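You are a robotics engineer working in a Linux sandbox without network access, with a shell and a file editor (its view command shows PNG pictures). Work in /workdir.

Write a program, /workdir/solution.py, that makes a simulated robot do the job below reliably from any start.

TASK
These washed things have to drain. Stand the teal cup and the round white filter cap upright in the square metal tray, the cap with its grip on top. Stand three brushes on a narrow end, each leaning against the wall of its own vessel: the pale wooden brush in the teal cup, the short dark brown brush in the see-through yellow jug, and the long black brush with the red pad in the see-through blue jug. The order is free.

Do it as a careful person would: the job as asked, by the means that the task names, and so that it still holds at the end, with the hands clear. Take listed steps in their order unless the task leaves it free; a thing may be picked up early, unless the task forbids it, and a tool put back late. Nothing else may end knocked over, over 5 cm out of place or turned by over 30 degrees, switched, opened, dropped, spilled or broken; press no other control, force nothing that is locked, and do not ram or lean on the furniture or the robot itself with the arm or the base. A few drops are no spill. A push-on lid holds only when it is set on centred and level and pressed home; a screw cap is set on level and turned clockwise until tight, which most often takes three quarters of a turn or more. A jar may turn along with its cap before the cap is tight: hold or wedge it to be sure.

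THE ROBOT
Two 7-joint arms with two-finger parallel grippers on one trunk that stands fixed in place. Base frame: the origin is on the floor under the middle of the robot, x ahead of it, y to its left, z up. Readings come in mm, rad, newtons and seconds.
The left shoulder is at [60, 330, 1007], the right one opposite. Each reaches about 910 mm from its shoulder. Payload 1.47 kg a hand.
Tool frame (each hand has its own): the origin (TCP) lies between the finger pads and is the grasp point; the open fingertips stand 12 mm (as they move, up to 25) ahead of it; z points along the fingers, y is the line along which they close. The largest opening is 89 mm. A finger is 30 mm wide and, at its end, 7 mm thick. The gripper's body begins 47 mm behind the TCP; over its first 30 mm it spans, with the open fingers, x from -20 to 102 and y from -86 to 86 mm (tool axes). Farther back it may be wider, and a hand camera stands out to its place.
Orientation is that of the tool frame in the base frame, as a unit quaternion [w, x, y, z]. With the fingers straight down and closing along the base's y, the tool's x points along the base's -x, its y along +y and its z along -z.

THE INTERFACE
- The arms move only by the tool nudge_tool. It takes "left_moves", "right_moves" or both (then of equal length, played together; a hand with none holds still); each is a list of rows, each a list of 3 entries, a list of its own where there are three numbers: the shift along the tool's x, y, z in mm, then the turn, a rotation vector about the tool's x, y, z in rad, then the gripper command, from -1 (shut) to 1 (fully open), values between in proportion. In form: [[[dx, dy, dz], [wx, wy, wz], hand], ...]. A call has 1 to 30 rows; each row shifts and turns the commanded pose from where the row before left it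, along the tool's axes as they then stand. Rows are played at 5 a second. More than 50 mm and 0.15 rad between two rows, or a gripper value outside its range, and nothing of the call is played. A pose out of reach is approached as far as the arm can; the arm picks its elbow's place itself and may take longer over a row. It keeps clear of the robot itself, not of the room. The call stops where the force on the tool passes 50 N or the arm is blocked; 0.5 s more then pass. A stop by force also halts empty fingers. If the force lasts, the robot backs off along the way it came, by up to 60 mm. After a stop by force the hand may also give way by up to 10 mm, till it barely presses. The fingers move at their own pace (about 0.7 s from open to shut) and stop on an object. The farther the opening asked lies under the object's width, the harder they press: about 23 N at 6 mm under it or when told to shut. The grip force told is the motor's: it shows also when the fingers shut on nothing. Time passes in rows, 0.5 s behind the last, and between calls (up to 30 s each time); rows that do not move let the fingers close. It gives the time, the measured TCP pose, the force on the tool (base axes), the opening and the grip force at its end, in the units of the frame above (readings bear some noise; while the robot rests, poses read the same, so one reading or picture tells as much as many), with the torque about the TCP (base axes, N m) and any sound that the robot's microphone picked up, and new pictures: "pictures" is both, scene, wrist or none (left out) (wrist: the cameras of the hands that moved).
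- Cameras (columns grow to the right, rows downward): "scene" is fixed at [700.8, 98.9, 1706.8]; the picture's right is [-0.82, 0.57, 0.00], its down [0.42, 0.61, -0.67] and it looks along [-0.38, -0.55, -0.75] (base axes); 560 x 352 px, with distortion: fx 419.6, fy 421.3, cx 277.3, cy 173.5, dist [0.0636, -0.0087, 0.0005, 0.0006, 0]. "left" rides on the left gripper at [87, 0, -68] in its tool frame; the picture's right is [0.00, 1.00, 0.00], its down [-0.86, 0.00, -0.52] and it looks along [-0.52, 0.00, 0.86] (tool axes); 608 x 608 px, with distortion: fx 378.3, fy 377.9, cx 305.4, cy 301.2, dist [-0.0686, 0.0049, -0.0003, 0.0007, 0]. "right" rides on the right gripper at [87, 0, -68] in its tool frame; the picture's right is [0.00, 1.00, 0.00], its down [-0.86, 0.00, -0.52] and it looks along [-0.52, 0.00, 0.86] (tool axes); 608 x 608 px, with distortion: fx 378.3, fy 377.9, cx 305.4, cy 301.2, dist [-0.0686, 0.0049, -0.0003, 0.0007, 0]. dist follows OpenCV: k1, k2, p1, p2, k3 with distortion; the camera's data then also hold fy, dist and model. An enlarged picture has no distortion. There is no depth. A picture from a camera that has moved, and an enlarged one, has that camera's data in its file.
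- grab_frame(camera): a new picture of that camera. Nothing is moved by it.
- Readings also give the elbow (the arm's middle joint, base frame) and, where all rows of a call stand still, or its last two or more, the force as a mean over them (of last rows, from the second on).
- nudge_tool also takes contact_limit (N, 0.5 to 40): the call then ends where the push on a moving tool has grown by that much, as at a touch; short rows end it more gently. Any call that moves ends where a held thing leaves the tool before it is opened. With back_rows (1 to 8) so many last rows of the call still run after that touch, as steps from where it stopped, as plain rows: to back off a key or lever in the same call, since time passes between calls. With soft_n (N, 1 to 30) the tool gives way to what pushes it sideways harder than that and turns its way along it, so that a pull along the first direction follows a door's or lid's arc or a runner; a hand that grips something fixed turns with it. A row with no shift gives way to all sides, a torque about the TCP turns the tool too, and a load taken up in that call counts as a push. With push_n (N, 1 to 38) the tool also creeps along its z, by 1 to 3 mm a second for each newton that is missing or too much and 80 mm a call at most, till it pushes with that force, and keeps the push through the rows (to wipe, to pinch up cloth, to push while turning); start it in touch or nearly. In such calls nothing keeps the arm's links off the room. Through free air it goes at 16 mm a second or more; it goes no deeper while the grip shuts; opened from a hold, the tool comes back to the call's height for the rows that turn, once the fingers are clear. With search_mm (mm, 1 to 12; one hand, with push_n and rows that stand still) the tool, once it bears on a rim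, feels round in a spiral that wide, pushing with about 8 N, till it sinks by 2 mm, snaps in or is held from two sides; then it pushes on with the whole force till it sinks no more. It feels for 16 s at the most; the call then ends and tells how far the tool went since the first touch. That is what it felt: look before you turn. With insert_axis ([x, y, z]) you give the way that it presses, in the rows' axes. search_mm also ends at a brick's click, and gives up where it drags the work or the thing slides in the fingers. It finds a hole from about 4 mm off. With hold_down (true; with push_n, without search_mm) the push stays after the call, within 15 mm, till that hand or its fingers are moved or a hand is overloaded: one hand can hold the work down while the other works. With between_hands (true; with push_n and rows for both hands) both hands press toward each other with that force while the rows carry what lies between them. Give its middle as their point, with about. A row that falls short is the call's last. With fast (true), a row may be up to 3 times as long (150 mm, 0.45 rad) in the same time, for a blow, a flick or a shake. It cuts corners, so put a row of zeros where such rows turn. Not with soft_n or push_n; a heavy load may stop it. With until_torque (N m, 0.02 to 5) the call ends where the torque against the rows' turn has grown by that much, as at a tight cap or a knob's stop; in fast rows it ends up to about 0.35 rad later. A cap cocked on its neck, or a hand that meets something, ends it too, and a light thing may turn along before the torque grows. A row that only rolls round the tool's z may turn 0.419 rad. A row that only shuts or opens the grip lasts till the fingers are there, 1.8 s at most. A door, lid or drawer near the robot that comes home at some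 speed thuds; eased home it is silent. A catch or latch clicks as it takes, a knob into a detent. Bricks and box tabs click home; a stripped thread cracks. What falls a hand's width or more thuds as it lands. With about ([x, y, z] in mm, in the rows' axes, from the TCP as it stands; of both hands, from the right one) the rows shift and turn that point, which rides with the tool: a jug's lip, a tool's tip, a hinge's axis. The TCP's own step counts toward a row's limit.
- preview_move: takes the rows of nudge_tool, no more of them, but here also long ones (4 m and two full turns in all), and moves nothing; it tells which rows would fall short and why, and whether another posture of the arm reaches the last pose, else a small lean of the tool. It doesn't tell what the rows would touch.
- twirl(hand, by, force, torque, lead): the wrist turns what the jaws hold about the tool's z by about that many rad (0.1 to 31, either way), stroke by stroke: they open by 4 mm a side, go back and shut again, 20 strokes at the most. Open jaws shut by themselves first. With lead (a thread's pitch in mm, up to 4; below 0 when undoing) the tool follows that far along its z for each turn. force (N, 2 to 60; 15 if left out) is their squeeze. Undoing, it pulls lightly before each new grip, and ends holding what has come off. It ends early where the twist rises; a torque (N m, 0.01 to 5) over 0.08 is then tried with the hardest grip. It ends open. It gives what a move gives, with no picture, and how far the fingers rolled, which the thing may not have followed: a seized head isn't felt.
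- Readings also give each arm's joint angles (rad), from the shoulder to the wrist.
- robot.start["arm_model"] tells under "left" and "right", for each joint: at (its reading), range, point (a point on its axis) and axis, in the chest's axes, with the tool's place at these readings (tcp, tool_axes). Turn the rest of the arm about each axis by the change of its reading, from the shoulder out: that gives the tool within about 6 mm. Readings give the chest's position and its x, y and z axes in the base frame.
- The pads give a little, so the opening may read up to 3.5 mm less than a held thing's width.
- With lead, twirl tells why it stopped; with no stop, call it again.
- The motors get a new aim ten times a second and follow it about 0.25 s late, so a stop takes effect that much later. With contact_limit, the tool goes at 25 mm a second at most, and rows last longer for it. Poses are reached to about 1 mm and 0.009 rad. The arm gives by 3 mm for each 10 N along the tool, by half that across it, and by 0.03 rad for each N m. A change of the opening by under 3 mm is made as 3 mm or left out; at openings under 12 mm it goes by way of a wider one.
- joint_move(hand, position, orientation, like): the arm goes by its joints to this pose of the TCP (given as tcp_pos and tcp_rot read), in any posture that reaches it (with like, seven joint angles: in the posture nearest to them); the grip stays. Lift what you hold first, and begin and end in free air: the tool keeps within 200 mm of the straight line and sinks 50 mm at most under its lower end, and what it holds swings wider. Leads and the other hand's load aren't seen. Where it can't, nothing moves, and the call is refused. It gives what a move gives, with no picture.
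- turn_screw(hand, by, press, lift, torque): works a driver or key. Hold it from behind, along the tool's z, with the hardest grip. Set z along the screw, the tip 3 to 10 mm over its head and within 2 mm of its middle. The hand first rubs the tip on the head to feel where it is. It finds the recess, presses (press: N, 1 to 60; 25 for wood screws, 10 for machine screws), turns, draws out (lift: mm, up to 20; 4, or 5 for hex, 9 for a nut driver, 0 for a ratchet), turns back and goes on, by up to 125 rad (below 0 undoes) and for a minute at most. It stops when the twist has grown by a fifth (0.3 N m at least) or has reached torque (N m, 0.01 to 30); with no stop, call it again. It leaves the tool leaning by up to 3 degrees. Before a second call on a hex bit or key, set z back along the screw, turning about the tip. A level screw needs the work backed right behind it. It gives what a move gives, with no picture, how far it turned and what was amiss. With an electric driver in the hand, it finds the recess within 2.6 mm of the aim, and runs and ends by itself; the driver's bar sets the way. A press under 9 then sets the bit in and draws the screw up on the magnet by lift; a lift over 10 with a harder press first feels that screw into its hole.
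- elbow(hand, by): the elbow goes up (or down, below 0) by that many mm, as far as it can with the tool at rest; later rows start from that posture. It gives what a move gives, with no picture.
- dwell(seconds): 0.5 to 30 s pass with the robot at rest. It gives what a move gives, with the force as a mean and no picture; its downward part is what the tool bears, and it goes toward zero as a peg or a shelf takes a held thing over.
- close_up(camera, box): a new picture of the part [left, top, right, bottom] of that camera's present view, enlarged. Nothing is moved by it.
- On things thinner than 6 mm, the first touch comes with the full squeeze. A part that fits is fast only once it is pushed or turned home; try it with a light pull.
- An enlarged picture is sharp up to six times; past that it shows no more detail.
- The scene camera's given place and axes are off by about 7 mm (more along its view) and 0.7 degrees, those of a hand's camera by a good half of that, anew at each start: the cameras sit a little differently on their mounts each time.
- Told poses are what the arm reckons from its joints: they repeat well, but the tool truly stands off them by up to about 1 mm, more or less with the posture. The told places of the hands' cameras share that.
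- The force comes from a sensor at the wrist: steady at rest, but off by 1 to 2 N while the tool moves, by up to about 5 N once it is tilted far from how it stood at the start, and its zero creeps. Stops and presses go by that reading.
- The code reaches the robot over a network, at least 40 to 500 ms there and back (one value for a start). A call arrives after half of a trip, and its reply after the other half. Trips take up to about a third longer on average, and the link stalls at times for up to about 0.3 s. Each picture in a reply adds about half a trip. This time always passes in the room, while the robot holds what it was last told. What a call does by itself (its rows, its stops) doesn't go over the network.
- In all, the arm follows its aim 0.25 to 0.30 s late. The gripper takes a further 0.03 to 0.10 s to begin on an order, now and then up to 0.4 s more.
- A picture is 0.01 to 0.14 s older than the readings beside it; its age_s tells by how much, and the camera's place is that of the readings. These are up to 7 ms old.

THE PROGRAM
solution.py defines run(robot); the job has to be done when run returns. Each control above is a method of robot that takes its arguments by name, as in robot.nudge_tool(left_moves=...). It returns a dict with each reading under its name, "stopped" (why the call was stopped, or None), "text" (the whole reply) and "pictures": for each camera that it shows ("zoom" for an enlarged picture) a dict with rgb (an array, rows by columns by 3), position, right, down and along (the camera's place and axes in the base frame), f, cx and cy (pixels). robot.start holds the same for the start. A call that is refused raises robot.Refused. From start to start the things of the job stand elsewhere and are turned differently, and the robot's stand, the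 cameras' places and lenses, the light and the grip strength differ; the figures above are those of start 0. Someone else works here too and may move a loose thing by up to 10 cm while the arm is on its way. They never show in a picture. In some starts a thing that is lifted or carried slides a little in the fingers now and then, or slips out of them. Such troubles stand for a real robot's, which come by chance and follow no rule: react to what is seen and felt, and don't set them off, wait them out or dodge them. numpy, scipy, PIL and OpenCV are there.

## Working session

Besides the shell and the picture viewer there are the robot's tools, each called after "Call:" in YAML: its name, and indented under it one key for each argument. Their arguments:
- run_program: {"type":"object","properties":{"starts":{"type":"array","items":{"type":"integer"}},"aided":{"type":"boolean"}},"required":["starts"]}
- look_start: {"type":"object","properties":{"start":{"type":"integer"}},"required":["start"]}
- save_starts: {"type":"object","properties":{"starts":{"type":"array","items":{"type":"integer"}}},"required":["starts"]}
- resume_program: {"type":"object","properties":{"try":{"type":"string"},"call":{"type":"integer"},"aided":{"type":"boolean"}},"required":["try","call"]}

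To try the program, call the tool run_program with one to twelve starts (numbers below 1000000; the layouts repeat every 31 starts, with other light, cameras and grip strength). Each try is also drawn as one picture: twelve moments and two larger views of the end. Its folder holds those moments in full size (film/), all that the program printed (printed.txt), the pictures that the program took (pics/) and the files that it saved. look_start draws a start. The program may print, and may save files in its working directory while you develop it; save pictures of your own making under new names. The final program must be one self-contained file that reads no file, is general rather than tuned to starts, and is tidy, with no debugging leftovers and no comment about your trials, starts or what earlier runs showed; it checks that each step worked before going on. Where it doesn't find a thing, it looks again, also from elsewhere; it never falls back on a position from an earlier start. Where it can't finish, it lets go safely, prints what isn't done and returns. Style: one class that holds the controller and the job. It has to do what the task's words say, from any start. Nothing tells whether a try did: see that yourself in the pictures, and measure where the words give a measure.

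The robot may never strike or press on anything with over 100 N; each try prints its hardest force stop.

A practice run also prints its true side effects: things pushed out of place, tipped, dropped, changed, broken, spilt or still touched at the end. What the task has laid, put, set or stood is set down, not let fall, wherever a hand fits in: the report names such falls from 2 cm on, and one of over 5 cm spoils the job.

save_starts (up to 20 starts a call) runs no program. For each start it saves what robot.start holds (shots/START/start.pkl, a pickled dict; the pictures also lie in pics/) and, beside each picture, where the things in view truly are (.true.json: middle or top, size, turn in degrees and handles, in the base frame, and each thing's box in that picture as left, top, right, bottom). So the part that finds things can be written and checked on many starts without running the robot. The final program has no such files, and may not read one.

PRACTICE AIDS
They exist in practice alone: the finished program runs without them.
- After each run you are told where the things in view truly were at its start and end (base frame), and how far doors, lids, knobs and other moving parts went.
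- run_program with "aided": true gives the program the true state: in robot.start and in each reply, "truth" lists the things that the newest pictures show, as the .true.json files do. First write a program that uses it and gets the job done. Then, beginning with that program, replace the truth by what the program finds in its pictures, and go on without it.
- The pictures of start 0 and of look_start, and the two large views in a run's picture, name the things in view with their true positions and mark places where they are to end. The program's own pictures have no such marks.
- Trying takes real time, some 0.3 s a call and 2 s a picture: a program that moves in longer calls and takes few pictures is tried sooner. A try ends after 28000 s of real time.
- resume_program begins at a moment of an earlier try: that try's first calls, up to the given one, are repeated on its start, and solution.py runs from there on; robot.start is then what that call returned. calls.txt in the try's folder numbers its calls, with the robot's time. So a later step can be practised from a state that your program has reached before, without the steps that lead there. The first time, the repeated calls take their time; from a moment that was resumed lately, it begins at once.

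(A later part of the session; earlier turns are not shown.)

View /workdir/viz/story_1258.png

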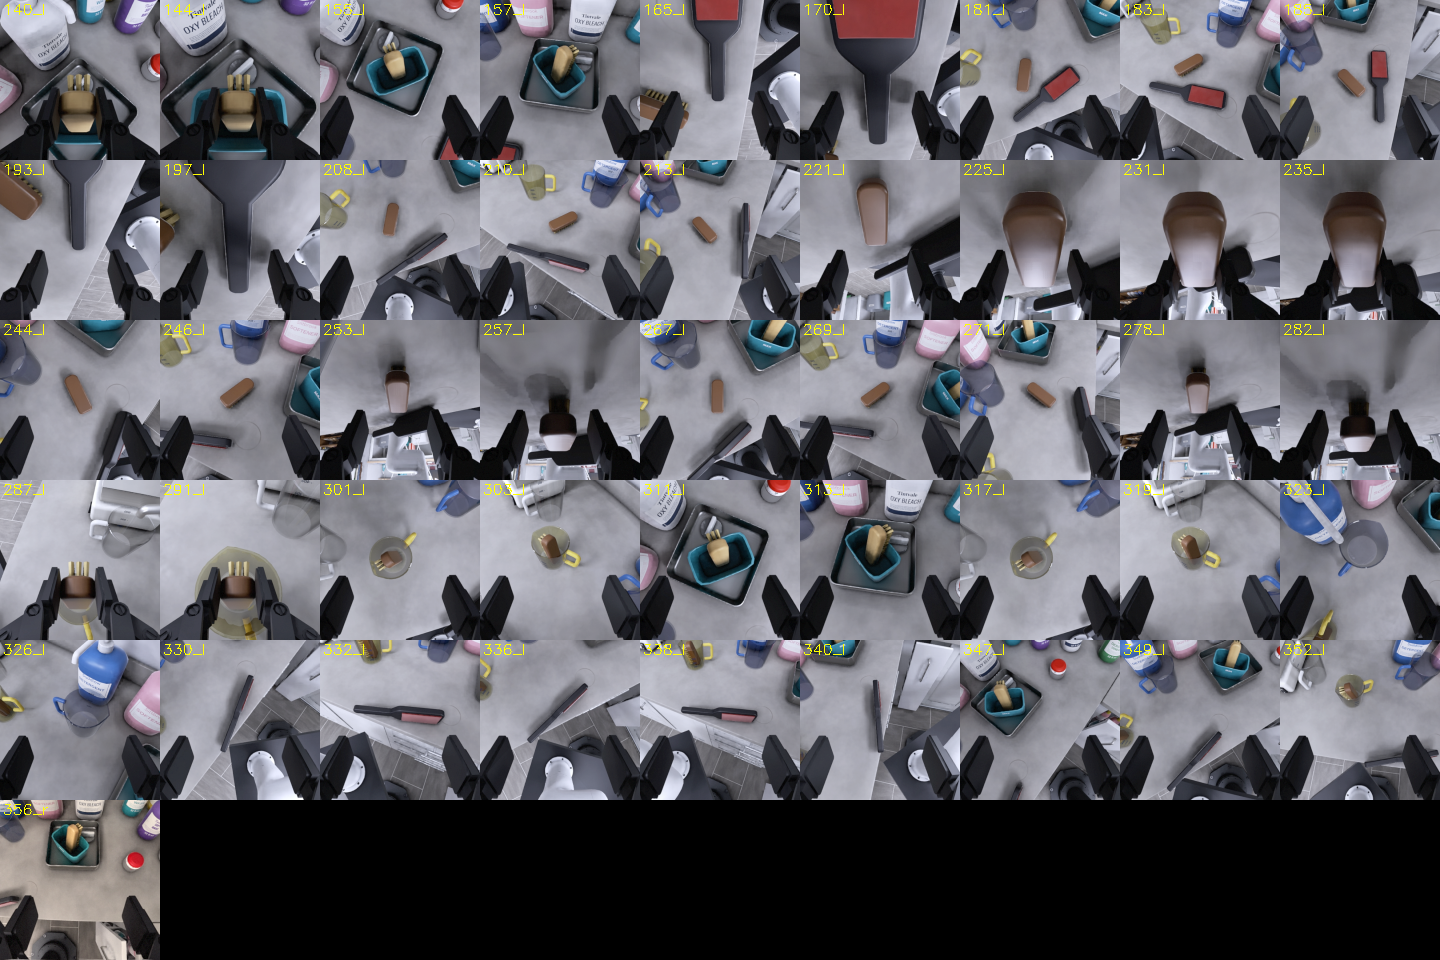

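View /workdir/runs/031_start1258/film.png

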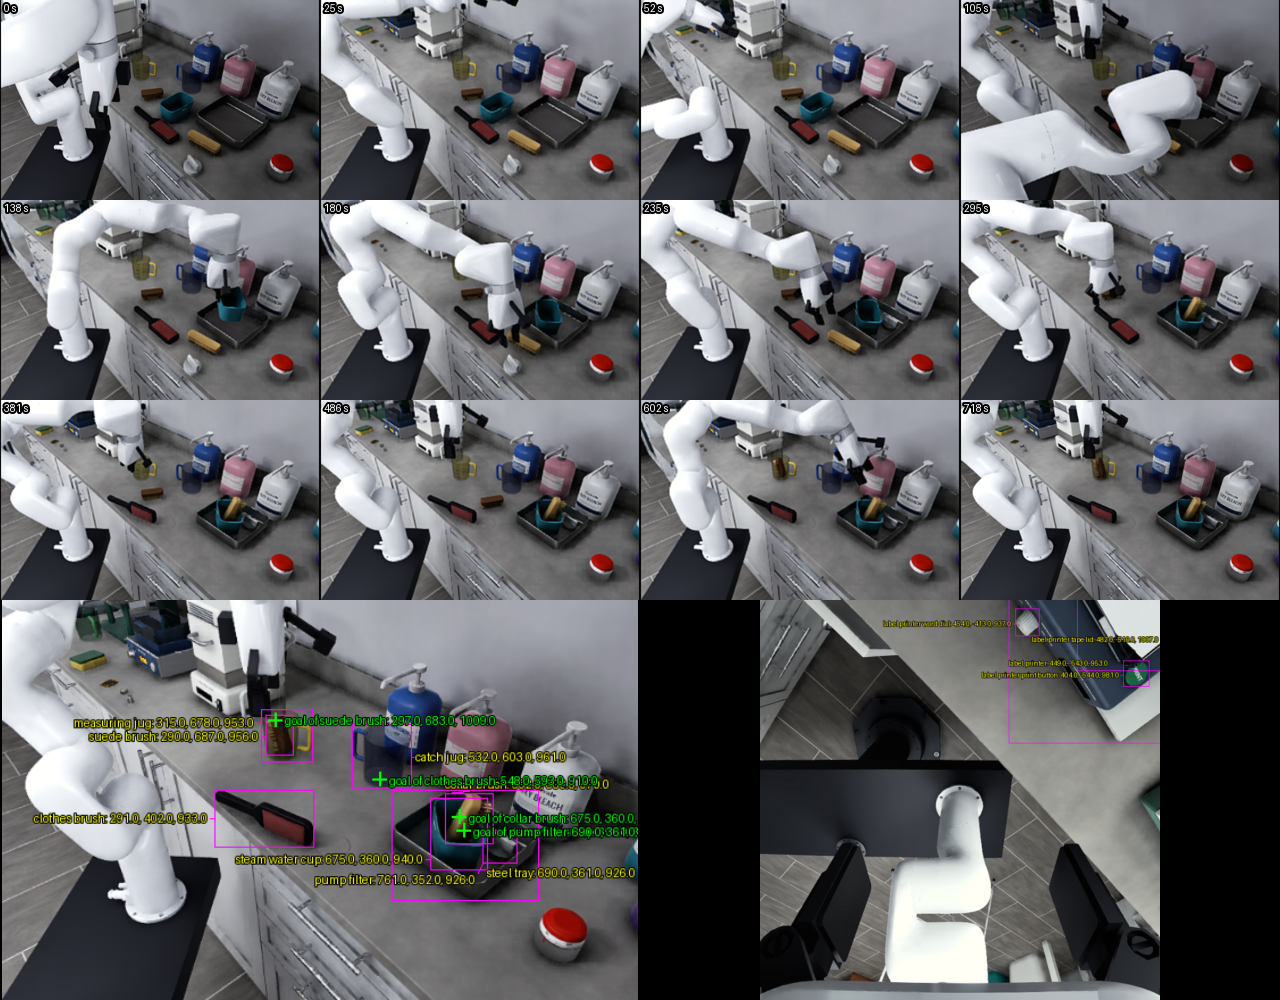

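View /workdir/viz/ends.png

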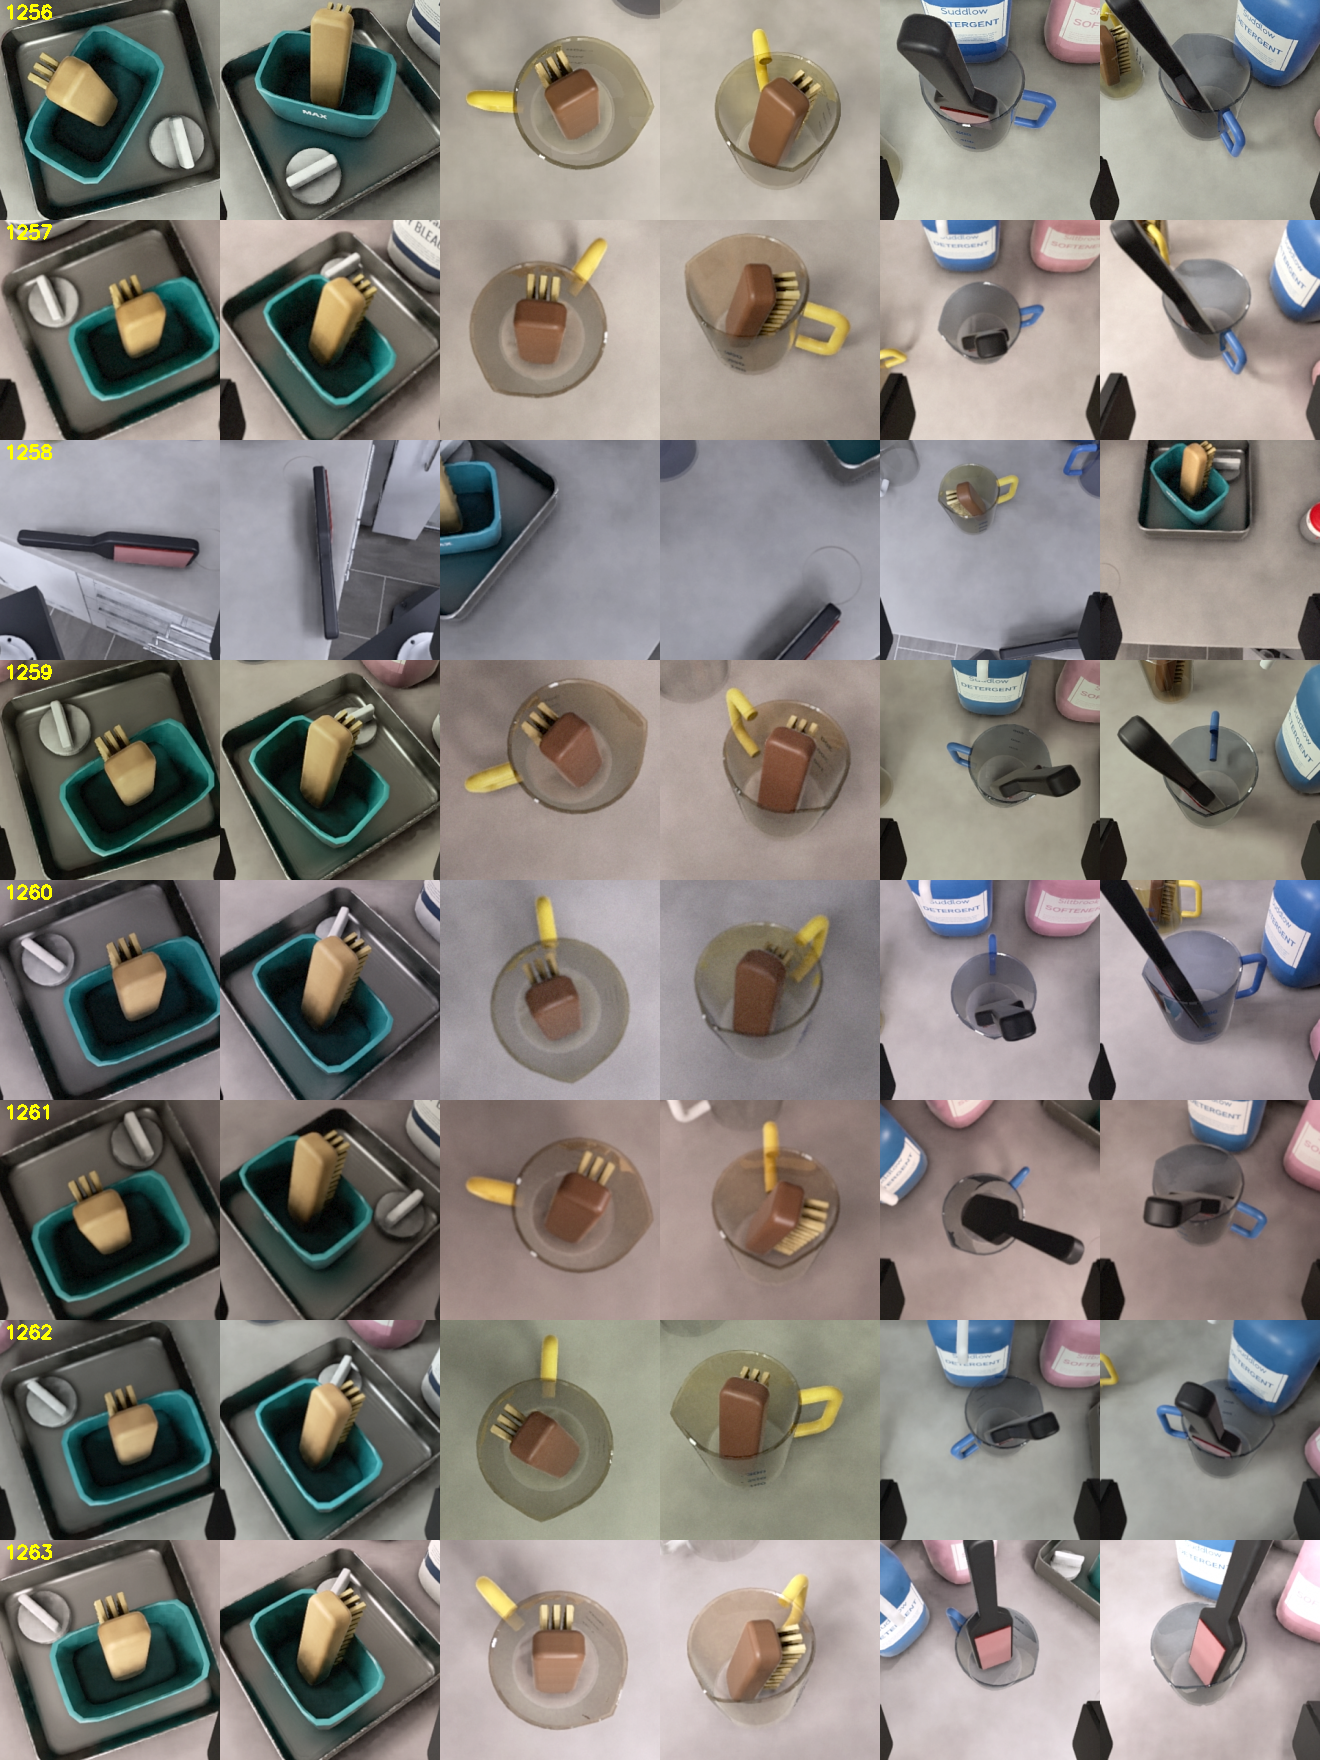

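```bash
cd /workdir && ls src; sed -n 1,28p solution.py; sed -n 140,298p solution.py
```

```text
10_shapes.py
20_pictures.py
30_arm.py
40_see.py
50_plan.py
55_find.py
60_job.py
"""Stand the washed things up to drain.

Each thing has a small 3D model. The models are matched to the outlines in the
cameras' pictures, which gives the things' poses, the counter's height and the
cameras' mounting errors. Grasps and placings are then chosen among many
candidates by reach and clearance, and every step is checked by sight and touch.

Units are mm and rad. A pose is a 4x4 matrix. A thing's own frame has its origin
in the middle of its foot, x along its length (or toward its handle) and z up.
"""
from collections import Counter
from contextlib import suppress
from itertools import product
from operator import itemgetter
from types import SimpleNamespace as Record

import cv2
import numpy as np
from scipy.spatial import ConvexHull, cKDTree
from scipy.spatial.transform import Rotation

X, Y, Z = np.eye(3)
DEG = np.pi / 180
LEVEL = np.cos(6 * DEG)


# ---------------------------------------------------------------- geometry



def thin(points, step):
    cells = np.floor(points / step).astype(np.int64) @ [1 << 40, 1 << 20, 1]
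    return points[np.unique(cells, return_index=True)[1]]


def model(parts, inside=None, symmetry=1, step=2.5, wrapped=False):
    """A thing: its parts, its hollow, and points for clearance checks on it or on its convex hull."""
    thing = Record(parts=parts, symmetry=symmetry, corners=np.vstack([p.corners for p in parts]))
    points = [skin(p.corners, step, p.kind == "solid") for p in parts if p.kind != "line"]
    if wrapped:
        points = [skin(thing.corners, step), thing.corners]
    if inside is not None:
        inside = np.vstack(inside)
        points.append(skin(inside, step, lid=False))
        thing.walls = planes(inside)[abs(planes(inside)[:, 2]) < 0.9]
        thing.floor, thing.rim = inside[:, 2].min(), inside[:, 2].max()
    thing.points = np.vstack(points)
    thing.coarse = thin(thing.points, 7)
    low, high = thing.points.min(0), thing.points.max(0)
    thing.middle, thing.radius = (low + high) / 2, np.linalg.norm(high - low) / 2
    return thing


def short_brush(half, colour):
    return model([part(block(half, 18, 11, 18, 42, 5), colour),
                  part(box([8 - half, -11.5, 0], [half - 8, 11.5, 19]))], symmetry=2, wrapped=True)


def jug(foot, top, height, reach, low, high, colour):
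    return model([part([disc(foot, 0), disc(top, height)], "clear " + colour, "clear"),
                  part(disc(top, height), "any", "line"),
                  part(rod([reach - 2, 0, low + 5], [reach, 0, high - 5], 5.3), colour),
                  part(rod([top - 1, 0, high], [reach - 5, 0, high], 5.3), colour),
                  part(rod([foot + 2, 0, low], [reach - 7, 0, low], 5.3), colour)],
                 inside=[disc(foot - 2, 4), disc(top - 2, height)])


def pump_bottle(y, colour):
    return [part([ring(45, 57, 36, 0, (0, y)), ring(48, 60, 39, 8, (0, y)), ring(48, 60, 39, 146, (0, y)),
                  ring(43, 54, 36, 158, (0, y)), disc(14, 176, (0, y))], colour),
            part(box([-18, y - 18, 176], [18, y + 18, 234])),
            part(box([-124, y - 7, 203], [0, y + 7, 230]))]


def column(x, y, radius, height):
    return part([disc(radius, 0, (x, y)), disc(radius, height, (x, y))])


CUP, CAP, TRAY = "teal cup", "filter cap", "metal tray"
PALE, BROWN, LONG = "pale wooden brush", "dark brown brush", "long black brush"
YELLOW, BLUE, ROOM = "yellow jug", "blue jug", "row of pump bottles"

MODELS = {
    CUP: model([part([ring(61, 37.5, 17, 0, n=3), ring(66.5, 42, 20, 66, n=3)], "teal", "open"),
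                part(ring(63, 38.5, 17, 66, n=3), "any", "line")],
               inside=[ring(57.5, 34, 14, 4, n=3), ring(63, 38.5, 17, 66, n=3)], symmetry=2),
    CAP: model([part([disc(29, 0), disc(29, 13)], "white"),
                part(block(26, 5, 2, 12, 37.5, 1.2), "white")], symmetry=2),
    TRAY: model([part([ring(98, 98, 15, 0), ring(99, 99, 18.5, 44)], "any", "open"),
                 part(ring(98, 98, 17.5, 44), "any", "line")],
                inside=[ring(95, 95, 14, 4), ring(97, 97, 17, 44)], symmetry=4, step=3.5),
    PALE: short_brush(60, "tan"),
    BROWN: short_brush(50, "brown"),
    LONG: model([part([block(63.5, 29.5, 14, 0, 17.5, 3, (-59, 0)), block(3, 11, 3, 0, 17.5, 2, (15, 0))], "black"),
                 part(block(56, 11, 7, 0, 17, 2.6, (66, 0)), "black"),
                 part(box([-114, -24.5, 17], [-12, 24.5, 20]), "red")], wrapped=True),
    YELLOW: jug(38.5, 44, 100, 77, 25, 87, "yellow"),
    BLUE: jug(43.5, 49.5, 115, 84, 28, 100, "blue"),
}

# What else stands on the counter, seen from the middle pump bottle; x points to the wall.
MODELS[ROOM] = model(
    pump_bottle(180, "blue") + pump_bottle(0, "pink") + pump_bottle(-180, "any")
    + [column(-261, -351, 36, 55), column(19, -381, 46, 215), column(-102, -441, 46, 215),
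       column(-221, -522, 46, 215), column(-391, -564, 46, 215), column(-165, 547, 56, 120),
       part(box([-250, 535, 0], [-200, 570, 115])), part(box([-175, 535, 150], [-145, 620, 270])),
       part(box([-310, 610, 0], [-20, 850, 310]))], step=7)
COUNTER_EDGE, BACK_WALL = -477, 115
CUPBOARD_FRONT, CUPBOARD_BOTTOM = -245, 590

WORK_MIDDLE, WORK_HALF = np.array([-270, 100, 0]), (230, 460)  # the free part of the counter

VESSEL = {CUP: TRAY, CAP: TRAY, PALE: CUP, BROWN: YELLOW, LONG: BLUE}

# Ways to lean a brush: toward which wall of its vessel, with which side, by how many degrees, and a cost.
LEANS = {PALE: ((Y, -Z, 14, 0), (Y, Z, 22, 2), (Y, Y, 20, 3), (Y, -Y, 20, 3), (X, -Z, 14, 2)),
         BROWN: ((X, -Z, 15, 0), (X, Z, 22, 2), (X, Y, 20, 3), (X, -Y, 20, 3)),
         LONG: ((X, -Z, 13, 0), (X, Z, 13, 0.2))}

# The room over the blue jug that the long brush may take up, however it settles.
SWAY = skin(np.vstack([disc(52, 115), disc(95, 215), disc(85, 240), disc(60, 250)]), 7)

# The other faces that a fallen thing may lie on, as turns in degrees.
FACES = {CUP: (86 * X, 180 * X), CAP: (134 * X, 95 * Y), LONG: (180 * X,),
         PALE: (90 * X, 180 * X), BROWN: (90 * X, 180 * X)}

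# Ways to lay a thing down: its roll at rest, and its tilt from that when it is let go.
LAYINGS = {CUP: [(0, tilt * X) for tilt in (0, 30, -30)],
           CAP: [(0, 40 * axis) for axis in (0 * X, X, -X, Y, -Y)],
           PALE: [(roll, 0 * X) for roll in (0, 90, -90, 180)],
           BROWN: [(roll, 0 * X) for roll in (0, 90, -90, 180)],
           LONG: [(roll, 0 * X) for roll in (0, 180)]}

TRUST = 0.05  # the weight of one outline point; their errors are far from independent
PLAIN = 0.5  # a match that leaves no doubt
SEEN = 0.3  # the least match at which a thing counts as seen
GLIMPSED = 0.15  # the least match that confirms a thing where it is expected


# -------------------------------------------------------------------- hand

HANDS = ("left", "right")
OPEN = 89.0
HOVER = 14  # from this height over its seat, a thing is lowered by feel

# How far a camera's told place (mm) and axes (rad) may be off.
MOUNT_ERROR = {"scene": np.array([7, 7, 12, 0.012, 0.012, 0.012]),
               **{hand: np.array([4, 4, 6, 0.007, 0.007, 0.007]) for hand in HANDS}}


def fingertip(opening):
    """How far the fingertips stand ahead of the TCP."""
    return np.sqrt(55 ** 2 - max(opening / 2 - 9, 0) ** 2) - 30


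def hand_balls(opening):
    """Balls (x, y, z, radius, wanted clearance) that fill the gripper, in the tool frame."""
    tip, y = fingertip(opening), opening / 2
    hinge = np.array([0, y + 10, tip - 46])
    knuckle = np.array([0, np.interp(opening, [0, 49, 89], [47, 66, 79]),
                        np.interp(opening, [0, 49, 89], [-46, -54, -67])])
    side = [(x, y + 3.5, tip - z, 3.5, 3) for x in np.linspace(-13, 13, 5) for z in np.linspace(3, 37, 6)]
    side += [(x, y + 6.5, tip - z, 6, 3) for x in (-3.5, 3.5) for z in (14, 22, 30, 38)]
    side += [(*(hinge + [x, 0, 0]), 7, 4) for x in (-8, 0, 8)]
    side += [(*(hinge + (knuckle - hinge) * k), 9, 6) for k in (0.3, 0.55, 0.8, 1)]
    side += [(0, knuckle[1] - 14, knuckle[2] - 12, 9, 6), (-8, y, tip - 58, 8, 5), (8, y, tip - 58, 8, 5)]
    side += [(x, y, -59, 13, 7) for x in (-9, 9) for y in (9, 24, 39)]
    side += [(0, 12, -78, 26, 9), (0, 30, -78, 26, 9), (0, 25, -103, 31, 10), (0, 19, -128, 37, 10)]
    side = np.array(side)
    middle = [(0, 0, z, 43, 12) for z in (-160, -190, -220, -255)]
    middle += [(91, 0, -80, 20, 10), (72, 0, -100, 9, 8), (55, 0, -112, 9, 8),
               (-45, 0, -100, 23, 8), (0, -45, -165, 14, 10)]
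    return np.vstack([side, side * [1, -1, 1, 1, 1], middle])


# ---------------------------------------------------------------- pictures

# Hue and its spread in degrees, then the ranges of saturation and of lightness against the counter's.
COLOURS = {
    "teal": (176, 18, 0.3, 9, -9, 9), "red": (5, 24, 0.6, 9, -9, 9), "pink": (15, 30, 0.14, 0.6, -0.5, 9),
    "tan": (-63, 18, 0.2, 0.8, -1.6, 9), "brown": (-35, 18, 0.25, 0.75, -9, 0),
    "yellow": (-80, 12, 0.5, 9, -9, 9), "clear yellow": (-69, 18, 0.09, 0.5, -9, 0.3),
    "blue": (132, 18, 0.45, 9, -9, 9), "clear blue": (120, 30, 0.07, 0.5, -9, 0.1),
    "white": (0, 360, -1, 0.12, -0.6, 9), "black": (0, 360, -1, 0.25, -9, -0.75),
}
```

```bash
cd /workdir && grep -n "    def " solution.py | awk -F'def ' '{printf "%s%s; ", $1, $2}' | sed 's/(self[^;]*;/;/g; s/:    /:/g'
```

```text
473:__init__; 488:read_arm; 500:tool; 504:joints; 507:width; 510:forward; 522:solve; 549:postures; 568:strain(q):; 570:    over(value, limit):; 576:reach_left; 585:carried; 588:obstacles; 600:gaps; 613:hand_room; 618:arm_balls; 626:body; 631:arm_room; 634:load_room; 639:play; 660:line; 666:set_grip; 670:route; 684:    room(q):; 689:    leg(a, b):; 693:    shortfall(q, ease_from=()):; 718:travel; 734:park; 751:view; 761:eye; 764:snap; 767:zoom; 778:viewpoints; 797:visible(view, eye, name, poses):; 804:clashes; 812:match; 823:in_view; 828:differ(name, A, B):; 834:fit; 844:    posed():; 880:laid; 888:standing; 894:loose(name, T):; 898:resting; 906:right_way; 910:    bristly(there):; 921:search; 936:sweep; 955:grasps(name):; 959:    add(place, closing, down, tilts, width, reach, cost=0.0):; 993:play_in(name, T, direction):; 1002:seats; 1006:leaning_seats; 1028:from_shoulder; 1032:tray_seats; 1039:    gaps(cup, places):; 1061:is_in; 1070:judge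; 1085:misses; 1089:takings; 1116:placing; 1164:cheapest(plans):; 1167:plan; 1172:counter_seats; 1191:detour; 1208:middle; 1211:contents; 1216:spots; 1219:overview; 1222:hands_near; 1227:look_from; 1235:look_at; 1244:look_around; 1254:calibrate; 1257:find_counter; 1271:survey; 1304:best_of; 1310:leaning; 1319:relocated; 1327:note; 1335:locate; 1343:proof; 1348:locate_load; 1352:    held(_, T):; 1361:propped; 1369:fallen; 1379:recover; 1392:inspect; 1402:review; 1413:park_both; 1417:glance; 1421:still_held; 1434:take; 1470:replan; 1480:look_at_seat; 1500:put; 1536:release; 1549:let_go; 1559:is_done; 1575:next_move; 1583:check_all; 1594:work; 1612:finish; 
```

```bash
cd /workdir && sed -n 797,1207p solution.py
```

```text
    def visible(view, eye, name, poses):
        """The outline of a thing, less what the robot and the things at these poses hide."""
        back = inverse(eye)
        points, normals, parts = outline(MODELS[name], back @ poses[name], 6 if name == ROOM else 3)
        keep = in_sight(view, back, points, poses)
        return points[keep], normals[keep], parts[keep]

    def clashes(self, name, T):
        """Whether a thing at T would take up the room of another one or of a pump bottle."""
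        points = carry(T, MODELS[name].coarse[::3])
        within = [beyond(piece.planes, carry(inverse(there), points)).max(1) < -3
                  for other, there in self.at.items() if other != name
                  for piece in MODELS[other].parts if piece.kind == "solid" and (piece.colour or other != ROOM)]
        return bool(within) and np.any(within, axis=0).mean() > 0.12

    def match(self, views, name, T):
        """How well a thing at T fits the views, from 0 to 1; little seen counts as a poor fit."""
        total, count = 0, 25
        for view in views:
            seen = self.visible(view, self.eye(view), name, {**self.at, name: T})
            if len(seen[0]) > 5:
                offsets, likeness, scale = edge_offsets(view, MODELS[name], *seen, 3)
                total += (likeness * np.exp(-0.5 * (offsets / (1 + scale)) ** 2)).sum()
                count += len(offsets)
        return total / count

    def in_view(self, views, name, T):
        """Whether the views show so much of a thing's outline at T that a chance fit is unlikely."""
        return sum(len(self.visible(view, self.eye(view), name, {**self.at, name: T})[0]) for view in views) > 130

    @staticmethod
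    def differ(name, A, B):
        """How far the farthest point of a thing moves between two poses, its symmetry aside."""
        thing = MODELS[name]
        turned = np.array([B @ turn(Z, 2 * np.pi * k / thing.symmetry) for k in range(thing.symmetry)])
        return np.linalg.norm(carry(turned, thing.corners) - carry(A, thing.corners), axis=2).max(1).min()

    def fit(self, views, guesses, reaches, calibrate=False):
        """Poses that fit the views best. A guess is a pose, a pivot pose, and how far it may be off about that."""
        cameras, names = list(self.mounts), list(guesses)
        mounts = np.array([self.mounts[camera] for camera in cameras])
        spread = np.concatenate([*(MOUNT_ERROR[c] * (1 if calibrate else 0.1) for c in cameras),
                                 [10 if calibrate else 0.01], *(guesses[name][2] for name in names)])
        expected, x = np.zeros((2, len(spread)))
        if calibrate:
            expected[:18] = -mounts.ravel()

        def posed():
            return {name: shift(x[18] * Z) @ pivot @ twist(step) @ inverse(pivot) @ T
                    for (name, (T, pivot, _)), step in zip(guesses.items(), x[19:].reshape(-1, 6))}

        for reach in reaches:
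            poses, rows = {**self.at, **posed()}, []
            for view, (n, name) in product(views, enumerate(names)):
                c, pivot = cameras.index(view.camera), guesses[name][1]
                eye = view.told @ twist(mounts[c] + x[6 * c:6 * c + 6])
                points, normals, parts = self.visible(view, eye, name, poses)
                if len(points) < 6:
                    continue
                offsets, likeness, scale = edge_offsets(view, MODELS[name], points, normals, parts, reach)
                pull = view.f / points[:, 2:] * np.c_[normals, -(normals * points[:, :2]).sum(1) / points[:, 2]]
                to_pivot, own = inverse(pivot) @ eye, slice(19 + 6 * n, 25 + 6 * n)
                turned = pull @ to_pivot[:3, :3].T
                J = np.zeros((len(points), len(x)))
                J[:, 6 * c:6 * c + 6] = np.c_[-pull, np.cross(pull, points)]
                J[:, 18] = pull @ eye[2, :3]
                J[:, own] = np.c_[turned, np.cross(carry(to_pivot, points) - x[own][:3], turned)]
                noise = (0.6 + 0.35 * scale) * (3 if name == ROOM else 1)
                rows.append(np.c_[J / noise, offsets / noise, likeness, np.full(len(J), max(reach * scale / noise, 3))])
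            if not rows:
                break
            rows, step = np.vstack(rows), np.zeros(len(x))
            J, (offsets, likeness, width) = rows[:, :-3], rows[:, -3:].T
            for share in (1, 0.6, 0.4):
                weights = TRUST * likeness / (1 + ((offsets - J @ step) / (share * width)) ** 2) ** 2
                step = np.linalg.solve(J.T @ (J * weights[:, None]) + np.diag(spread ** -2.0),
                                       J.T @ (weights * offsets) + (expected - x) / spread ** 2)
            x += step
        if calibrate:
            self.mounts = dict(zip(cameras, mounts + x[:18].reshape(3, 6)))
            self.table += x[18]
        return posed()

    def laid(self, name, T, place):
        """The pose of a thing that is turned like T and rests at place, on the counter or in the tray."""
        ground = self.table
        if name in VESSEL and TRAY in self.at and abs(carry(inverse(self.at[TRAY]), place)[:2]).max() < 90:
            ground += MODELS[TRAY].floor
        way = place - carry(T, MODELS[name].middle)
        return shift([way[0], way[1], ground - carry(T, MODELS[name].corners)[:, 2].min()]) @ T

    def standing(self, name, T):
        """The guess for a thing that can only slide and turn on the counter or in the tray."""
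        T = self.laid(name, T, carry(T, MODELS[name].middle))
        return T, shift(carry(T, MODELS[name].middle)), np.array([15, 15, 0.01, 1e-4, 1e-4, 0.25])

    @staticmethod
    def loose(name, T):
        """The guess for a thing that may also have tilted."""
        return T, shift(carry(T, MODELS[name].middle)), np.array([10, 10, 3, 0.15, 0.15, 0.2])

    def resting(self, name, T):
        """The guess for a thing that lies on one of its faces if T is near that, else for a loose one."""
        for face, spin in product((0 * X, *FACES.get(name, ())), (0, np.pi)):
            up = T[:3, :3] @ (turn(face, DEG) @ turn(Z, spin))[2, :3]
            if up[2] > LEVEL:
                return self.standing(name, self.laid(name, turn(np.cross(up, Z), 1) @ T, carry(T, MODELS[name].middle)))
        return self.loose(name, T)

    def right_way(self, views, name, T):
        """A short brush's block looks alike from both sides: T, or T turned over if the bristles show there."""
        tufts = skin(MODELS[name].parts[1].corners, 5)

        def bristly(there):
            shades = [0]
            for view in views:
                back = inverse(self.eye(view))
                points = carry(back @ there, tufts)
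                shade = sample(colour_map(view, "tan"), project(view, points)[None])[0]
                shades.extend(shade[in_sight(view, back, points, {**self.at, name: there})])
            return np.mean(shades)

        return max(T, T @ shift(60 * Z) @ turn(X, np.pi), key=bristly)

    def search(self, views, name, poses, shifts, slack, guess, count=4):
        """The match and pose of the best fit that starts from one of the poses moved by one of the shifts."""
        backs = [inverse(self.eye(view)) for view in views]
        support, shown = np.sum([vote(view, MODELS[name], back @ poses, shifts @ back[:3, :3].T, slack)
                                 for view, back in zip(views, backs)], axis=0)
        starts = []
        for k, s in zip(*np.unravel_index(np.argsort(-support / (shown + 0.6), axis=None)[:300], shown.shape)):
            T = shift(shifts[s]) @ poses[k]
            if len(starts) < count and all(self.differ(name, T, other) > 2.5 * slack for other in starts):
                starts.append(T)
        fits = [self.fit(views, {name: guess(name, T)}, (1.5 * slack, slack, 0.6 * slack, 2.5))[name] for T in starts]
        if name in (PALE, BROWN):
            fits = [self.right_way(views, name, T) if abs(T[2, 2]) < 0.6 else T for T in fits]
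        return max(((0 if self.clashes(name, T) else self.match(views, name, T), T) for T in fits), key=itemgetter(0))

    def sweep(self, views, name, T, area, extent, slack, swing=np.pi, **options):
        """Search a patch of the counter (its pose and half sides) for a thing posed like T, turned by up to swing."""
        thing = MODELS[name]
        tiles = np.ceil(np.array(extent) / (6 * slack + 50))
        half = extent / tiles
        centres = [[(2 * i + 1) * half[0] - extent[0], (2 * j + 1) * half[1] - extent[1], 0]
                   for i, j in np.ndindex(*tiles.astype(int))]
        swing = min(swing, np.pi / (thing.symmetry if abs(T[2, 2]) > 0.99 else 1))
        n = int(swing * min(thing.radius, 150) / (2 * slack)) + 1
        headings = np.arange(-n, n + 1) * swing / (n + 0.5)
        T = shift(-carry(T, thing.middle) * [1, 1, 0]) @ T
        poses = np.array([shift(place * [1, 1, 0]) @ turn(Z, heading) @ T
                          for place in carry(area, np.array(centres)) for heading in headings])
        shifts = np.array(list(product(*(np.arange(0.75 * slack - h, h, 1.5 * slack) for h in half), [0])))
        return self.search(views, name, poses, shifts @ area[:3, :3].T, slack, self.resting, **options)

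    # ------------------------------------------------------------ planning

    @staticmethod
    def grasps(name):
        """Ways to hold a thing: the tool's pose in the thing's frame, the width held, and a cost."""
        found = []

        def add(place, closing, down, tilts, width, reach, cost=0.0):
            """The fingertips' middle passes place by reach; tilts turn about the closing line."""
            for tilt, side, k in product(tilts, (1, -1), range(MODELS[name].symmetry)):
                z = carry(turn(closing, tilt * DEG), down)
                past = reach(abs(tilt) * DEG) if callable(reach) else reach
                tool = frame(side * closing, z, place + z * (past - fingertip(width)))
                found.append(Record(tool=turn(Z, k * np.pi) @ tool, width=width, cost=cost + abs(tilt) / 200))

        if name == CUP:
            for normal, half, tilts, cost in ((Y, 39.5, range(-45, 46, 15), 0), (X, 64, range(-45, 46, 15), 0.8)):
                closing = unit(normal - 0.07 * Z)
                add(half * normal + 54 * Z, closing, -unit(Z + 0.07 * normal), tilts, 3.5, 15, cost)
        elif name == CAP:
            for tilts, cost in ((range(-40, 41, 10), 0), ((-70, -55, 55, 70), 3)):
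                add(27 * Z, Y, -Z, tilts, 10, lambda t: (10.5 - 16 * np.sin(t)) / np.cos(t), cost)
            add(30 * Z - 26 * X, Y, X, [0], 10, 20, 3)  # this and the next two are for a cap that has tipped over
            add(6.5 * Z, X, Y, range(-60, 61, 15), 58, 7, 3)
            add(6.5 * Z - 29 * Y, Z, Y, (-20, 0, 20), 13, 18, 3)
        elif name == LONG:
            for (x, cost), down in product(((55, 0), (80, 0.3), (105, 1)), (-Z, Z)):
                add(np.array([x, 0, 8.5]) - 5 * down, Y, down, range(-45, 46, 15), 61.5 - 0.3 * x,
                    lambda t: (10 - 16 * np.sin(t)) / np.cos(t), cost)
        else:
            half = MODELS[name].points[:, 0].max()
            for closing, down, width, axis, extra in ((Y, -Z, 36, 31 * Z, 0), (Y, Z, 36, 18 * Z, 1),
                                                      (Z, Y, 42, 21 * Z - 6 * Y, 1), (Z, -Y, 42, 21 * Z + 6 * Y, 1)):
                inward = -np.cross(closing, down)[0] * np.arange(25, 66, 10)
                for inset, cost in ((4, 1.0), (10, 0.4), (15, 0), (22, 0)):
                    add(axis + (half - inset) * X, closing, down, inward, width, 13, cost + extra)
                for x in (0, 22):
                    add(axis + x * X, closing, down, (-15, 0, 15), width, 14, 3 + extra)
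        return found

    @staticmethod
    def play_in(name, T, direction):
        """How far a thing, posed by T in its vessel's frame, can shift back and forth in it."""
        vessel = MODELS[VESSEL[name]]
        points = carry(T, MODELS[name].points)
        points = points[points[:, 2] < vessel.rim]
        spare = -beyond(vessel.walls, points).max(0)
        rate = vessel.walls[:, :3] @ direction
        return (spare[rate < -0.3] / rate[rate < -0.3]).max(), (spare[rate > 0.3] / rate[rate > 0.3]).min()

    def seats(self, name):
        """Ways to put a thing in its vessel: its poses above, inside and at rest, and a cost."""
        return self.leaning_seats(name) if name in LEANS else self.tray_seats(name)

    def leaning_seats(self, name):
        """The brush goes in clear of the walls and then up to one; the cup's it nudges, to be sure of touching."""
        vessel, thing, found = MODELS[VESSEL[name]], MODELS[name], []
        tree, height = self.obstacles(None, [name, VESSEL[name]]), vessel.rim - vessel.floor
        step, nudge = (180, 2.5) if VESSEL[name] == CUP else (15, -2)
        for toward, side, lean, cost in LEANS[name]:
            on_end = frame(toward, Z, 0) @ frame(side, X, 0).T @ shift(-thing.middle)
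            rest = turn(np.cross(Z, toward), lean * DEG) @ on_end
            rest = shift((vessel.floor - carry(rest, thing.points)[:, 2].min()) * Z) @ rest
            back, forth = self.play_in(name, rest, toward)
            if forth - back < 4:
                continue
            inside = shift(max((back + forth) / 2, forth - 6) * toward + HOVER * Z) @ rest
            above = shift((height + 10) * Z + 0.4 * height * np.tan(lean * DEG) * toward) @ inside
            way = np.array([above, inside, shift((forth + nudge) * toward) @ rest])
            top = carry(way[2], thing.points[thing.points[:, 0].argmax()]) + 25 * toward
            for spin, k in product(range(0, 360, step), range(thing.symmetry)):
                place = self.at[VESSEL[name]] @ turn(Z, spin * DEG)
                crowding = max(60 - tree.query(carry(place, top))[0], 0) / 15
                found.append(Record(way=place @ way @ turn(Z, k * np.pi), cost=cost + crowding))
        return found

    def from_shoulder(self, place):
        """The level way from the nearer shoulder to place."""
        return min(((place - arm.shoulder)[:2] for arm in self.arms.values()), key=np.linalg.norm)

    def tray_seats(self, name):
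        """Places that leave the other thing room within reach. The cup is best with a long side toward the arm."""
        tray, other, found = MODELS[TRAY], CAP if name == CUP else CUP, []
        taken = inverse(self.at[TRAY]) @ self.at[other] if self.is_in(other) else None
        caps = np.array(list(product((-56, 56), (-56, 56), [0]))) if taken is None else taken[None, :3, 3]
        stretch = np.array([np.linalg.norm(self.from_shoulder(place)) for place in carry(self.at[TRAY], caps)])

        def gaps(cup, places):
            """The gaps between the cup and a cap at each of these places."""
            offsets = abs(carry(inverse(cup), places))[:, :2] - [47, 22]
            return np.linalg.norm(np.maximum(offsets, 0), axis=1) - 20 - 29

        for x, y, spin in product(range(-56, 57, 14), range(-56, 57, 14), range(0, 360, 30 if name == CAP else 15)):
            T = shift([x, y, tray.floor]) @ turn(Z, spin * DEG)
            spare = -beyond(tray.walls, carry(T, MODELS[name].parts[0].corners)).max()
            if name == CUP:
                clear = gaps(T, caps) > (17 if taken is None else 7)
            else:
                clear = max(abs(x), abs(y)) > 41 if taken is None else gaps(taken, T[None, :3, 3]) > 7
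            if spare < 7 or not np.any(clear):
                continue
            rest, cost = self.at[TRAY] @ T, max(14 - spare, 0) / 10
            if name == CUP:
                way = self.from_shoulder(rest[:3, 3])
                cost += np.linalg.norm(way) / 120 + 1.5 * (unit(way) @ rest[:2, 0]) ** 2
                cost += max(stretch[clear].min() - 770, 0) / 25
            found.append(Record(way=np.array([shift(up * Z) @ rest for up in (tray.rim + 26, HOVER, 0)]), cost=cost))
        return found

    def is_in(self, name, vessel=None):
        """Whether a thing reaches down to the floor of a vessel, by default its own."""
        vessel = vessel or VESSEL.get(name)
        if name not in self.at or vessel not in self.at:
            return False
        points = carry(inverse(self.at[vessel]) @ self.at[name], MODELS[name].coarse)
        low = points[points[:, 2] < MODELS[vessel].floor + 12]
        return len(low) > 0 and beyond(MODELS[vessel].walls, low).max() < 8

    def judge(self, hand, tools, room):
        """Postures along each row of tool poses and the row's cost, given the gripper's room on it."""
        tree = self.obstacles(hand)
        q, ok = self.postures(hand, tools[:, 0])
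        chain = [q]
        for k in range(1, tools.shape[1]):
            q, reached = self.solve(hand, tools[:, k], q)
            ok &= reached
            chain.append(q)
        chain = np.stack(chain, 1)
        room = np.minimum(room, self.arm_room(tree, hand, chain.reshape(-1, 7)).reshape(len(q), -1).min(1))
        cost = self.strain(chain).max(1) + 0.3 * abs(np.diff(chain, axis=1)).max(2).sum(1)
        cost += 2.5 * np.maximum(1 - room, 0) + 0.5 * np.maximum(3 - room, 0)
        return chain, np.where(ok & (room > 0.15), cost, np.inf)

    def misses(self, name):
        """The earlier tries after which a thing still lies as it did."""
        return [t for t in self.tries if t.name == name and self.differ(name, t.pose, self.at[name]) < 7]

    def takings(self, name, hand):
        """The grasps by which a hand can take a thing as it lies, each with its way in and up."""
        everything, others, found = self.obstacles(hand), self.obstacles(hand, [name]), []
        lift = MODELS[VESSEL[name]].rim + 15 if self.is_in(name) else 45
        for grasp in self.grasps(name):
            tool = self.at[name] @ grasp.tool
            if tool[2, 2] > -0.2 or self.reach_left(hand, tool) < 5:
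                continue
            options = []
            for spare, rise in product((26, 16, 9), (0, 1)):
                back = unit(rise * Z - tool[:3, 2])
                tools = np.array([shift(back * d) @ tool for d in (75, 55, 40, 28, 18, 9, 0)])
                opening = grasp.width + spare
                room = self.hand_room(everything, tools, opening).min()
                options.append((min(room, 3) + spare / 15 - 0.1 * rise, room, opening, tools[0]))
            _, room, opening, before = max(options, key=itemgetter(0))
            if room > 0.15 and self.hand_room(others, tool, grasp.width) > 0.15:
                found.append(Record(**vars(grasp), hand=hand, opening=opening, room=room,
                                    tools=np.array([before, tool, shift(lift * Z) @ tool])))
        if found:
            chains, costs = self.judge(hand, np.array([t.tools for t in found]), np.array([t.room for t in found]))
            for taking, chain, cost in zip(found, chains, costs):
                offsets = [apart(taking.tools[1], miss.tool) for miss in self.misses(name)]
                cost += 1.5 * sum(distance < 12 and angle < 0.15 for distance, angle in offsets)
                taking.postures, taking.cost = chain, taking.cost + cost
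        return [taking for taking in found if np.isfinite(taking.cost)]

    def placing(self, name, holds, seats, vessel):
        """The best pair of one hand's hold and a seat, with the tool's way in and out, or None."""
        if not holds or not seats:
            return None
        hand, ways = holds[0].hand, np.array([seat.way for seat in seats])
        tree, others = self.obstacles(hand, [name]), self.obstacles(hand, [name, vessel])
        sweep = np.array([[way[0], shift((way[0] - way[1])[:3, 3] / 2) @ way[1], way[1], way[2]] for way in ways])
        free = np.minimum(self.load_room(others, name, shift(30 * Z) @ sweep[:, 2:]).min(1),
                          self.load_room(others, name, sweep[:, :2]).min(1))
        seat_cost = [seat.cost for seat in seats] + np.where(free > 0.6, 0.5 * np.maximum(3 - free, 0), np.inf)
        tools = sweep[None] @ np.array([hold.tool for hold in holds])[:, None, None]
        reach = self.reach_left(hand, tools).min(2)
        base = np.array([hold.cost for hold in holds])[:, None] + seat_cost
        lowest = self.at[vessel][2, 3] + MODELS[vessel].rim - 25 if vessel else self.table
        hopeless = (reach < 4) | (tools[:, :, 3, 2, 3] < lowest) | (tools[:, :, 3, 2, 2] > 0.3)
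        for h, hold in enumerate(holds):
            balls = hand_balls(hold.width)
            hopeless[h] |= (carry(tools[h, :, 3], balls[:, :3])[..., 2] - balls[:, 3]).min(1) < self.table
        guess = np.where(hopeless, np.inf, base + np.maximum(45 - reach, 0) / 20)
        order = np.argsort(guess, axis=None)[:min(np.isfinite(guess).sum(), 1500)]
        best, retreat = None, (0, 10, 22, 36, 60) + (85, 110) * (name == LONG)
        for first in range(0, len(order), 150):
            pairs = np.transpose(np.unravel_index(order[first:first + 150], guess.shape))
            if best and best.cost < guess[tuple(pairs[0])] + 1:
                break
            rows, rooms, kept = [], [], []
            for h, s in pairs:
                hold, way = holds[h], tools[h, s]
                room = self.hand_room(tree, way[1:], hold.width).min()
                if room < 0.15:
                    continue
                backs = [unit(rise * Z - way[3, :3, 2]) for rise in (0, 1)]
                leaving = np.array([[shift(back * d) @ way[3] for d in retreat] for back in backs])
                away = self.hand_room(tree, leaving, hold.width + 9).min(1)
                rooms.append(min(room, away.max() + 0.3))
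                rows.append([way[0], way[2], way[3], leaving[away.argmax(), -1]])
                kept.append((h, s))
            if not kept:
                continue
            chains, costs = self.judge(hand, np.array(rows), np.array(rooms))
            for (h, s), row, chain, cost in zip(kept, rows, chains, costs):
                cost += base[h, s] + 0.08 * abs(chain[0] - holds[h].postures[-1]).sum()
                if np.isfinite(cost) and (best is None or cost < best.cost):
                    best = Record(hold=holds[h], seat=seats[s], vessel=vessel, tools=np.array(row),
                                  postures=chain, cost=cost)
        return best

    @staticmethod
    def cheapest(plans):
        return min(filter(None, plans), key=lambda plan: plan.cost, default=None)

    def plan(self, name):
        """The best way to take a thing such that it can then be put in its vessel, or None."""
        seats = self.seats(name)
        return self.cheapest(self.placing(name, self.takings(name, hand), seats, VESSEL[name]) for hand in HANDS)

    def counter_seats(self, name):
        """Free places on the counter; those cost least where a thing lies handy to be taken again."""
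        thing, tree, found = MODELS[name], self.obstacles(None, [name]), []
        here = carry(self.at[name], thing.middle)
        for x, y in product(np.arange(COUNTER_EDGE + thing.radius + 15, -150, 30), range(-250, 451, 30)):
            place = carry(self.at[ROOM], np.array([x, y, 0]))
            room = tree.query(place + 20 * Z)[0] - thing.radius
            way = self.from_shoulder(place)
            cost = max(60 - room, 0) / 25 + abs(np.linalg.norm(way) - 540) / 120 + np.linalg.norm(place - here) / 300
            if room < 5:
                continue
            for spin, (roll, tilt) in product(range(0, 360, 30), LAYINGS[name]):
                settled = self.laid(name, turn(Z, np.arctan2(way[1], way[0]) + spin * DEG) @ turn(X, roll * DEG), place)
                rest = self.laid(name, settled @ turn(tilt, DEG), place)
                found.append(Record(way=np.array([shift(up * Z) @ rest for up in (50, HOVER, 0)]),
                                    cost=cost + 1.5 * abs(np.sin(spin * DEG)) + 0.5 * (roll != 0) + 2 * tilt.any(),
                                    settled=settled))
        return found

    def detour(self, name):
        """A way to lay a thing down elsewhere on the counter such that a plan exists from there, or None."""
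        takings, seats, here = [self.takings(name, hand) for hand in HANDS], self.counter_seats(name), self.at[name]
        for _ in range(10):
            move = self.cheapest(self.placing(name, holds, seats, None) for holds in takings)
            if move is None:
                break
            self.at[name] = move.seat.settled
            onward, self.at[name] = self.plan(name), here
            if onward:
                return move
            offsets = [apart(seat.way[2], move.seat.way[2]) for seat in seats]
            seats = [seat for seat, (distance, angle) in zip(seats, offsets) if distance > 70 or 0.3 < angle < 2.8]
        return None

    # ------------------------------------------------------------- finding
```

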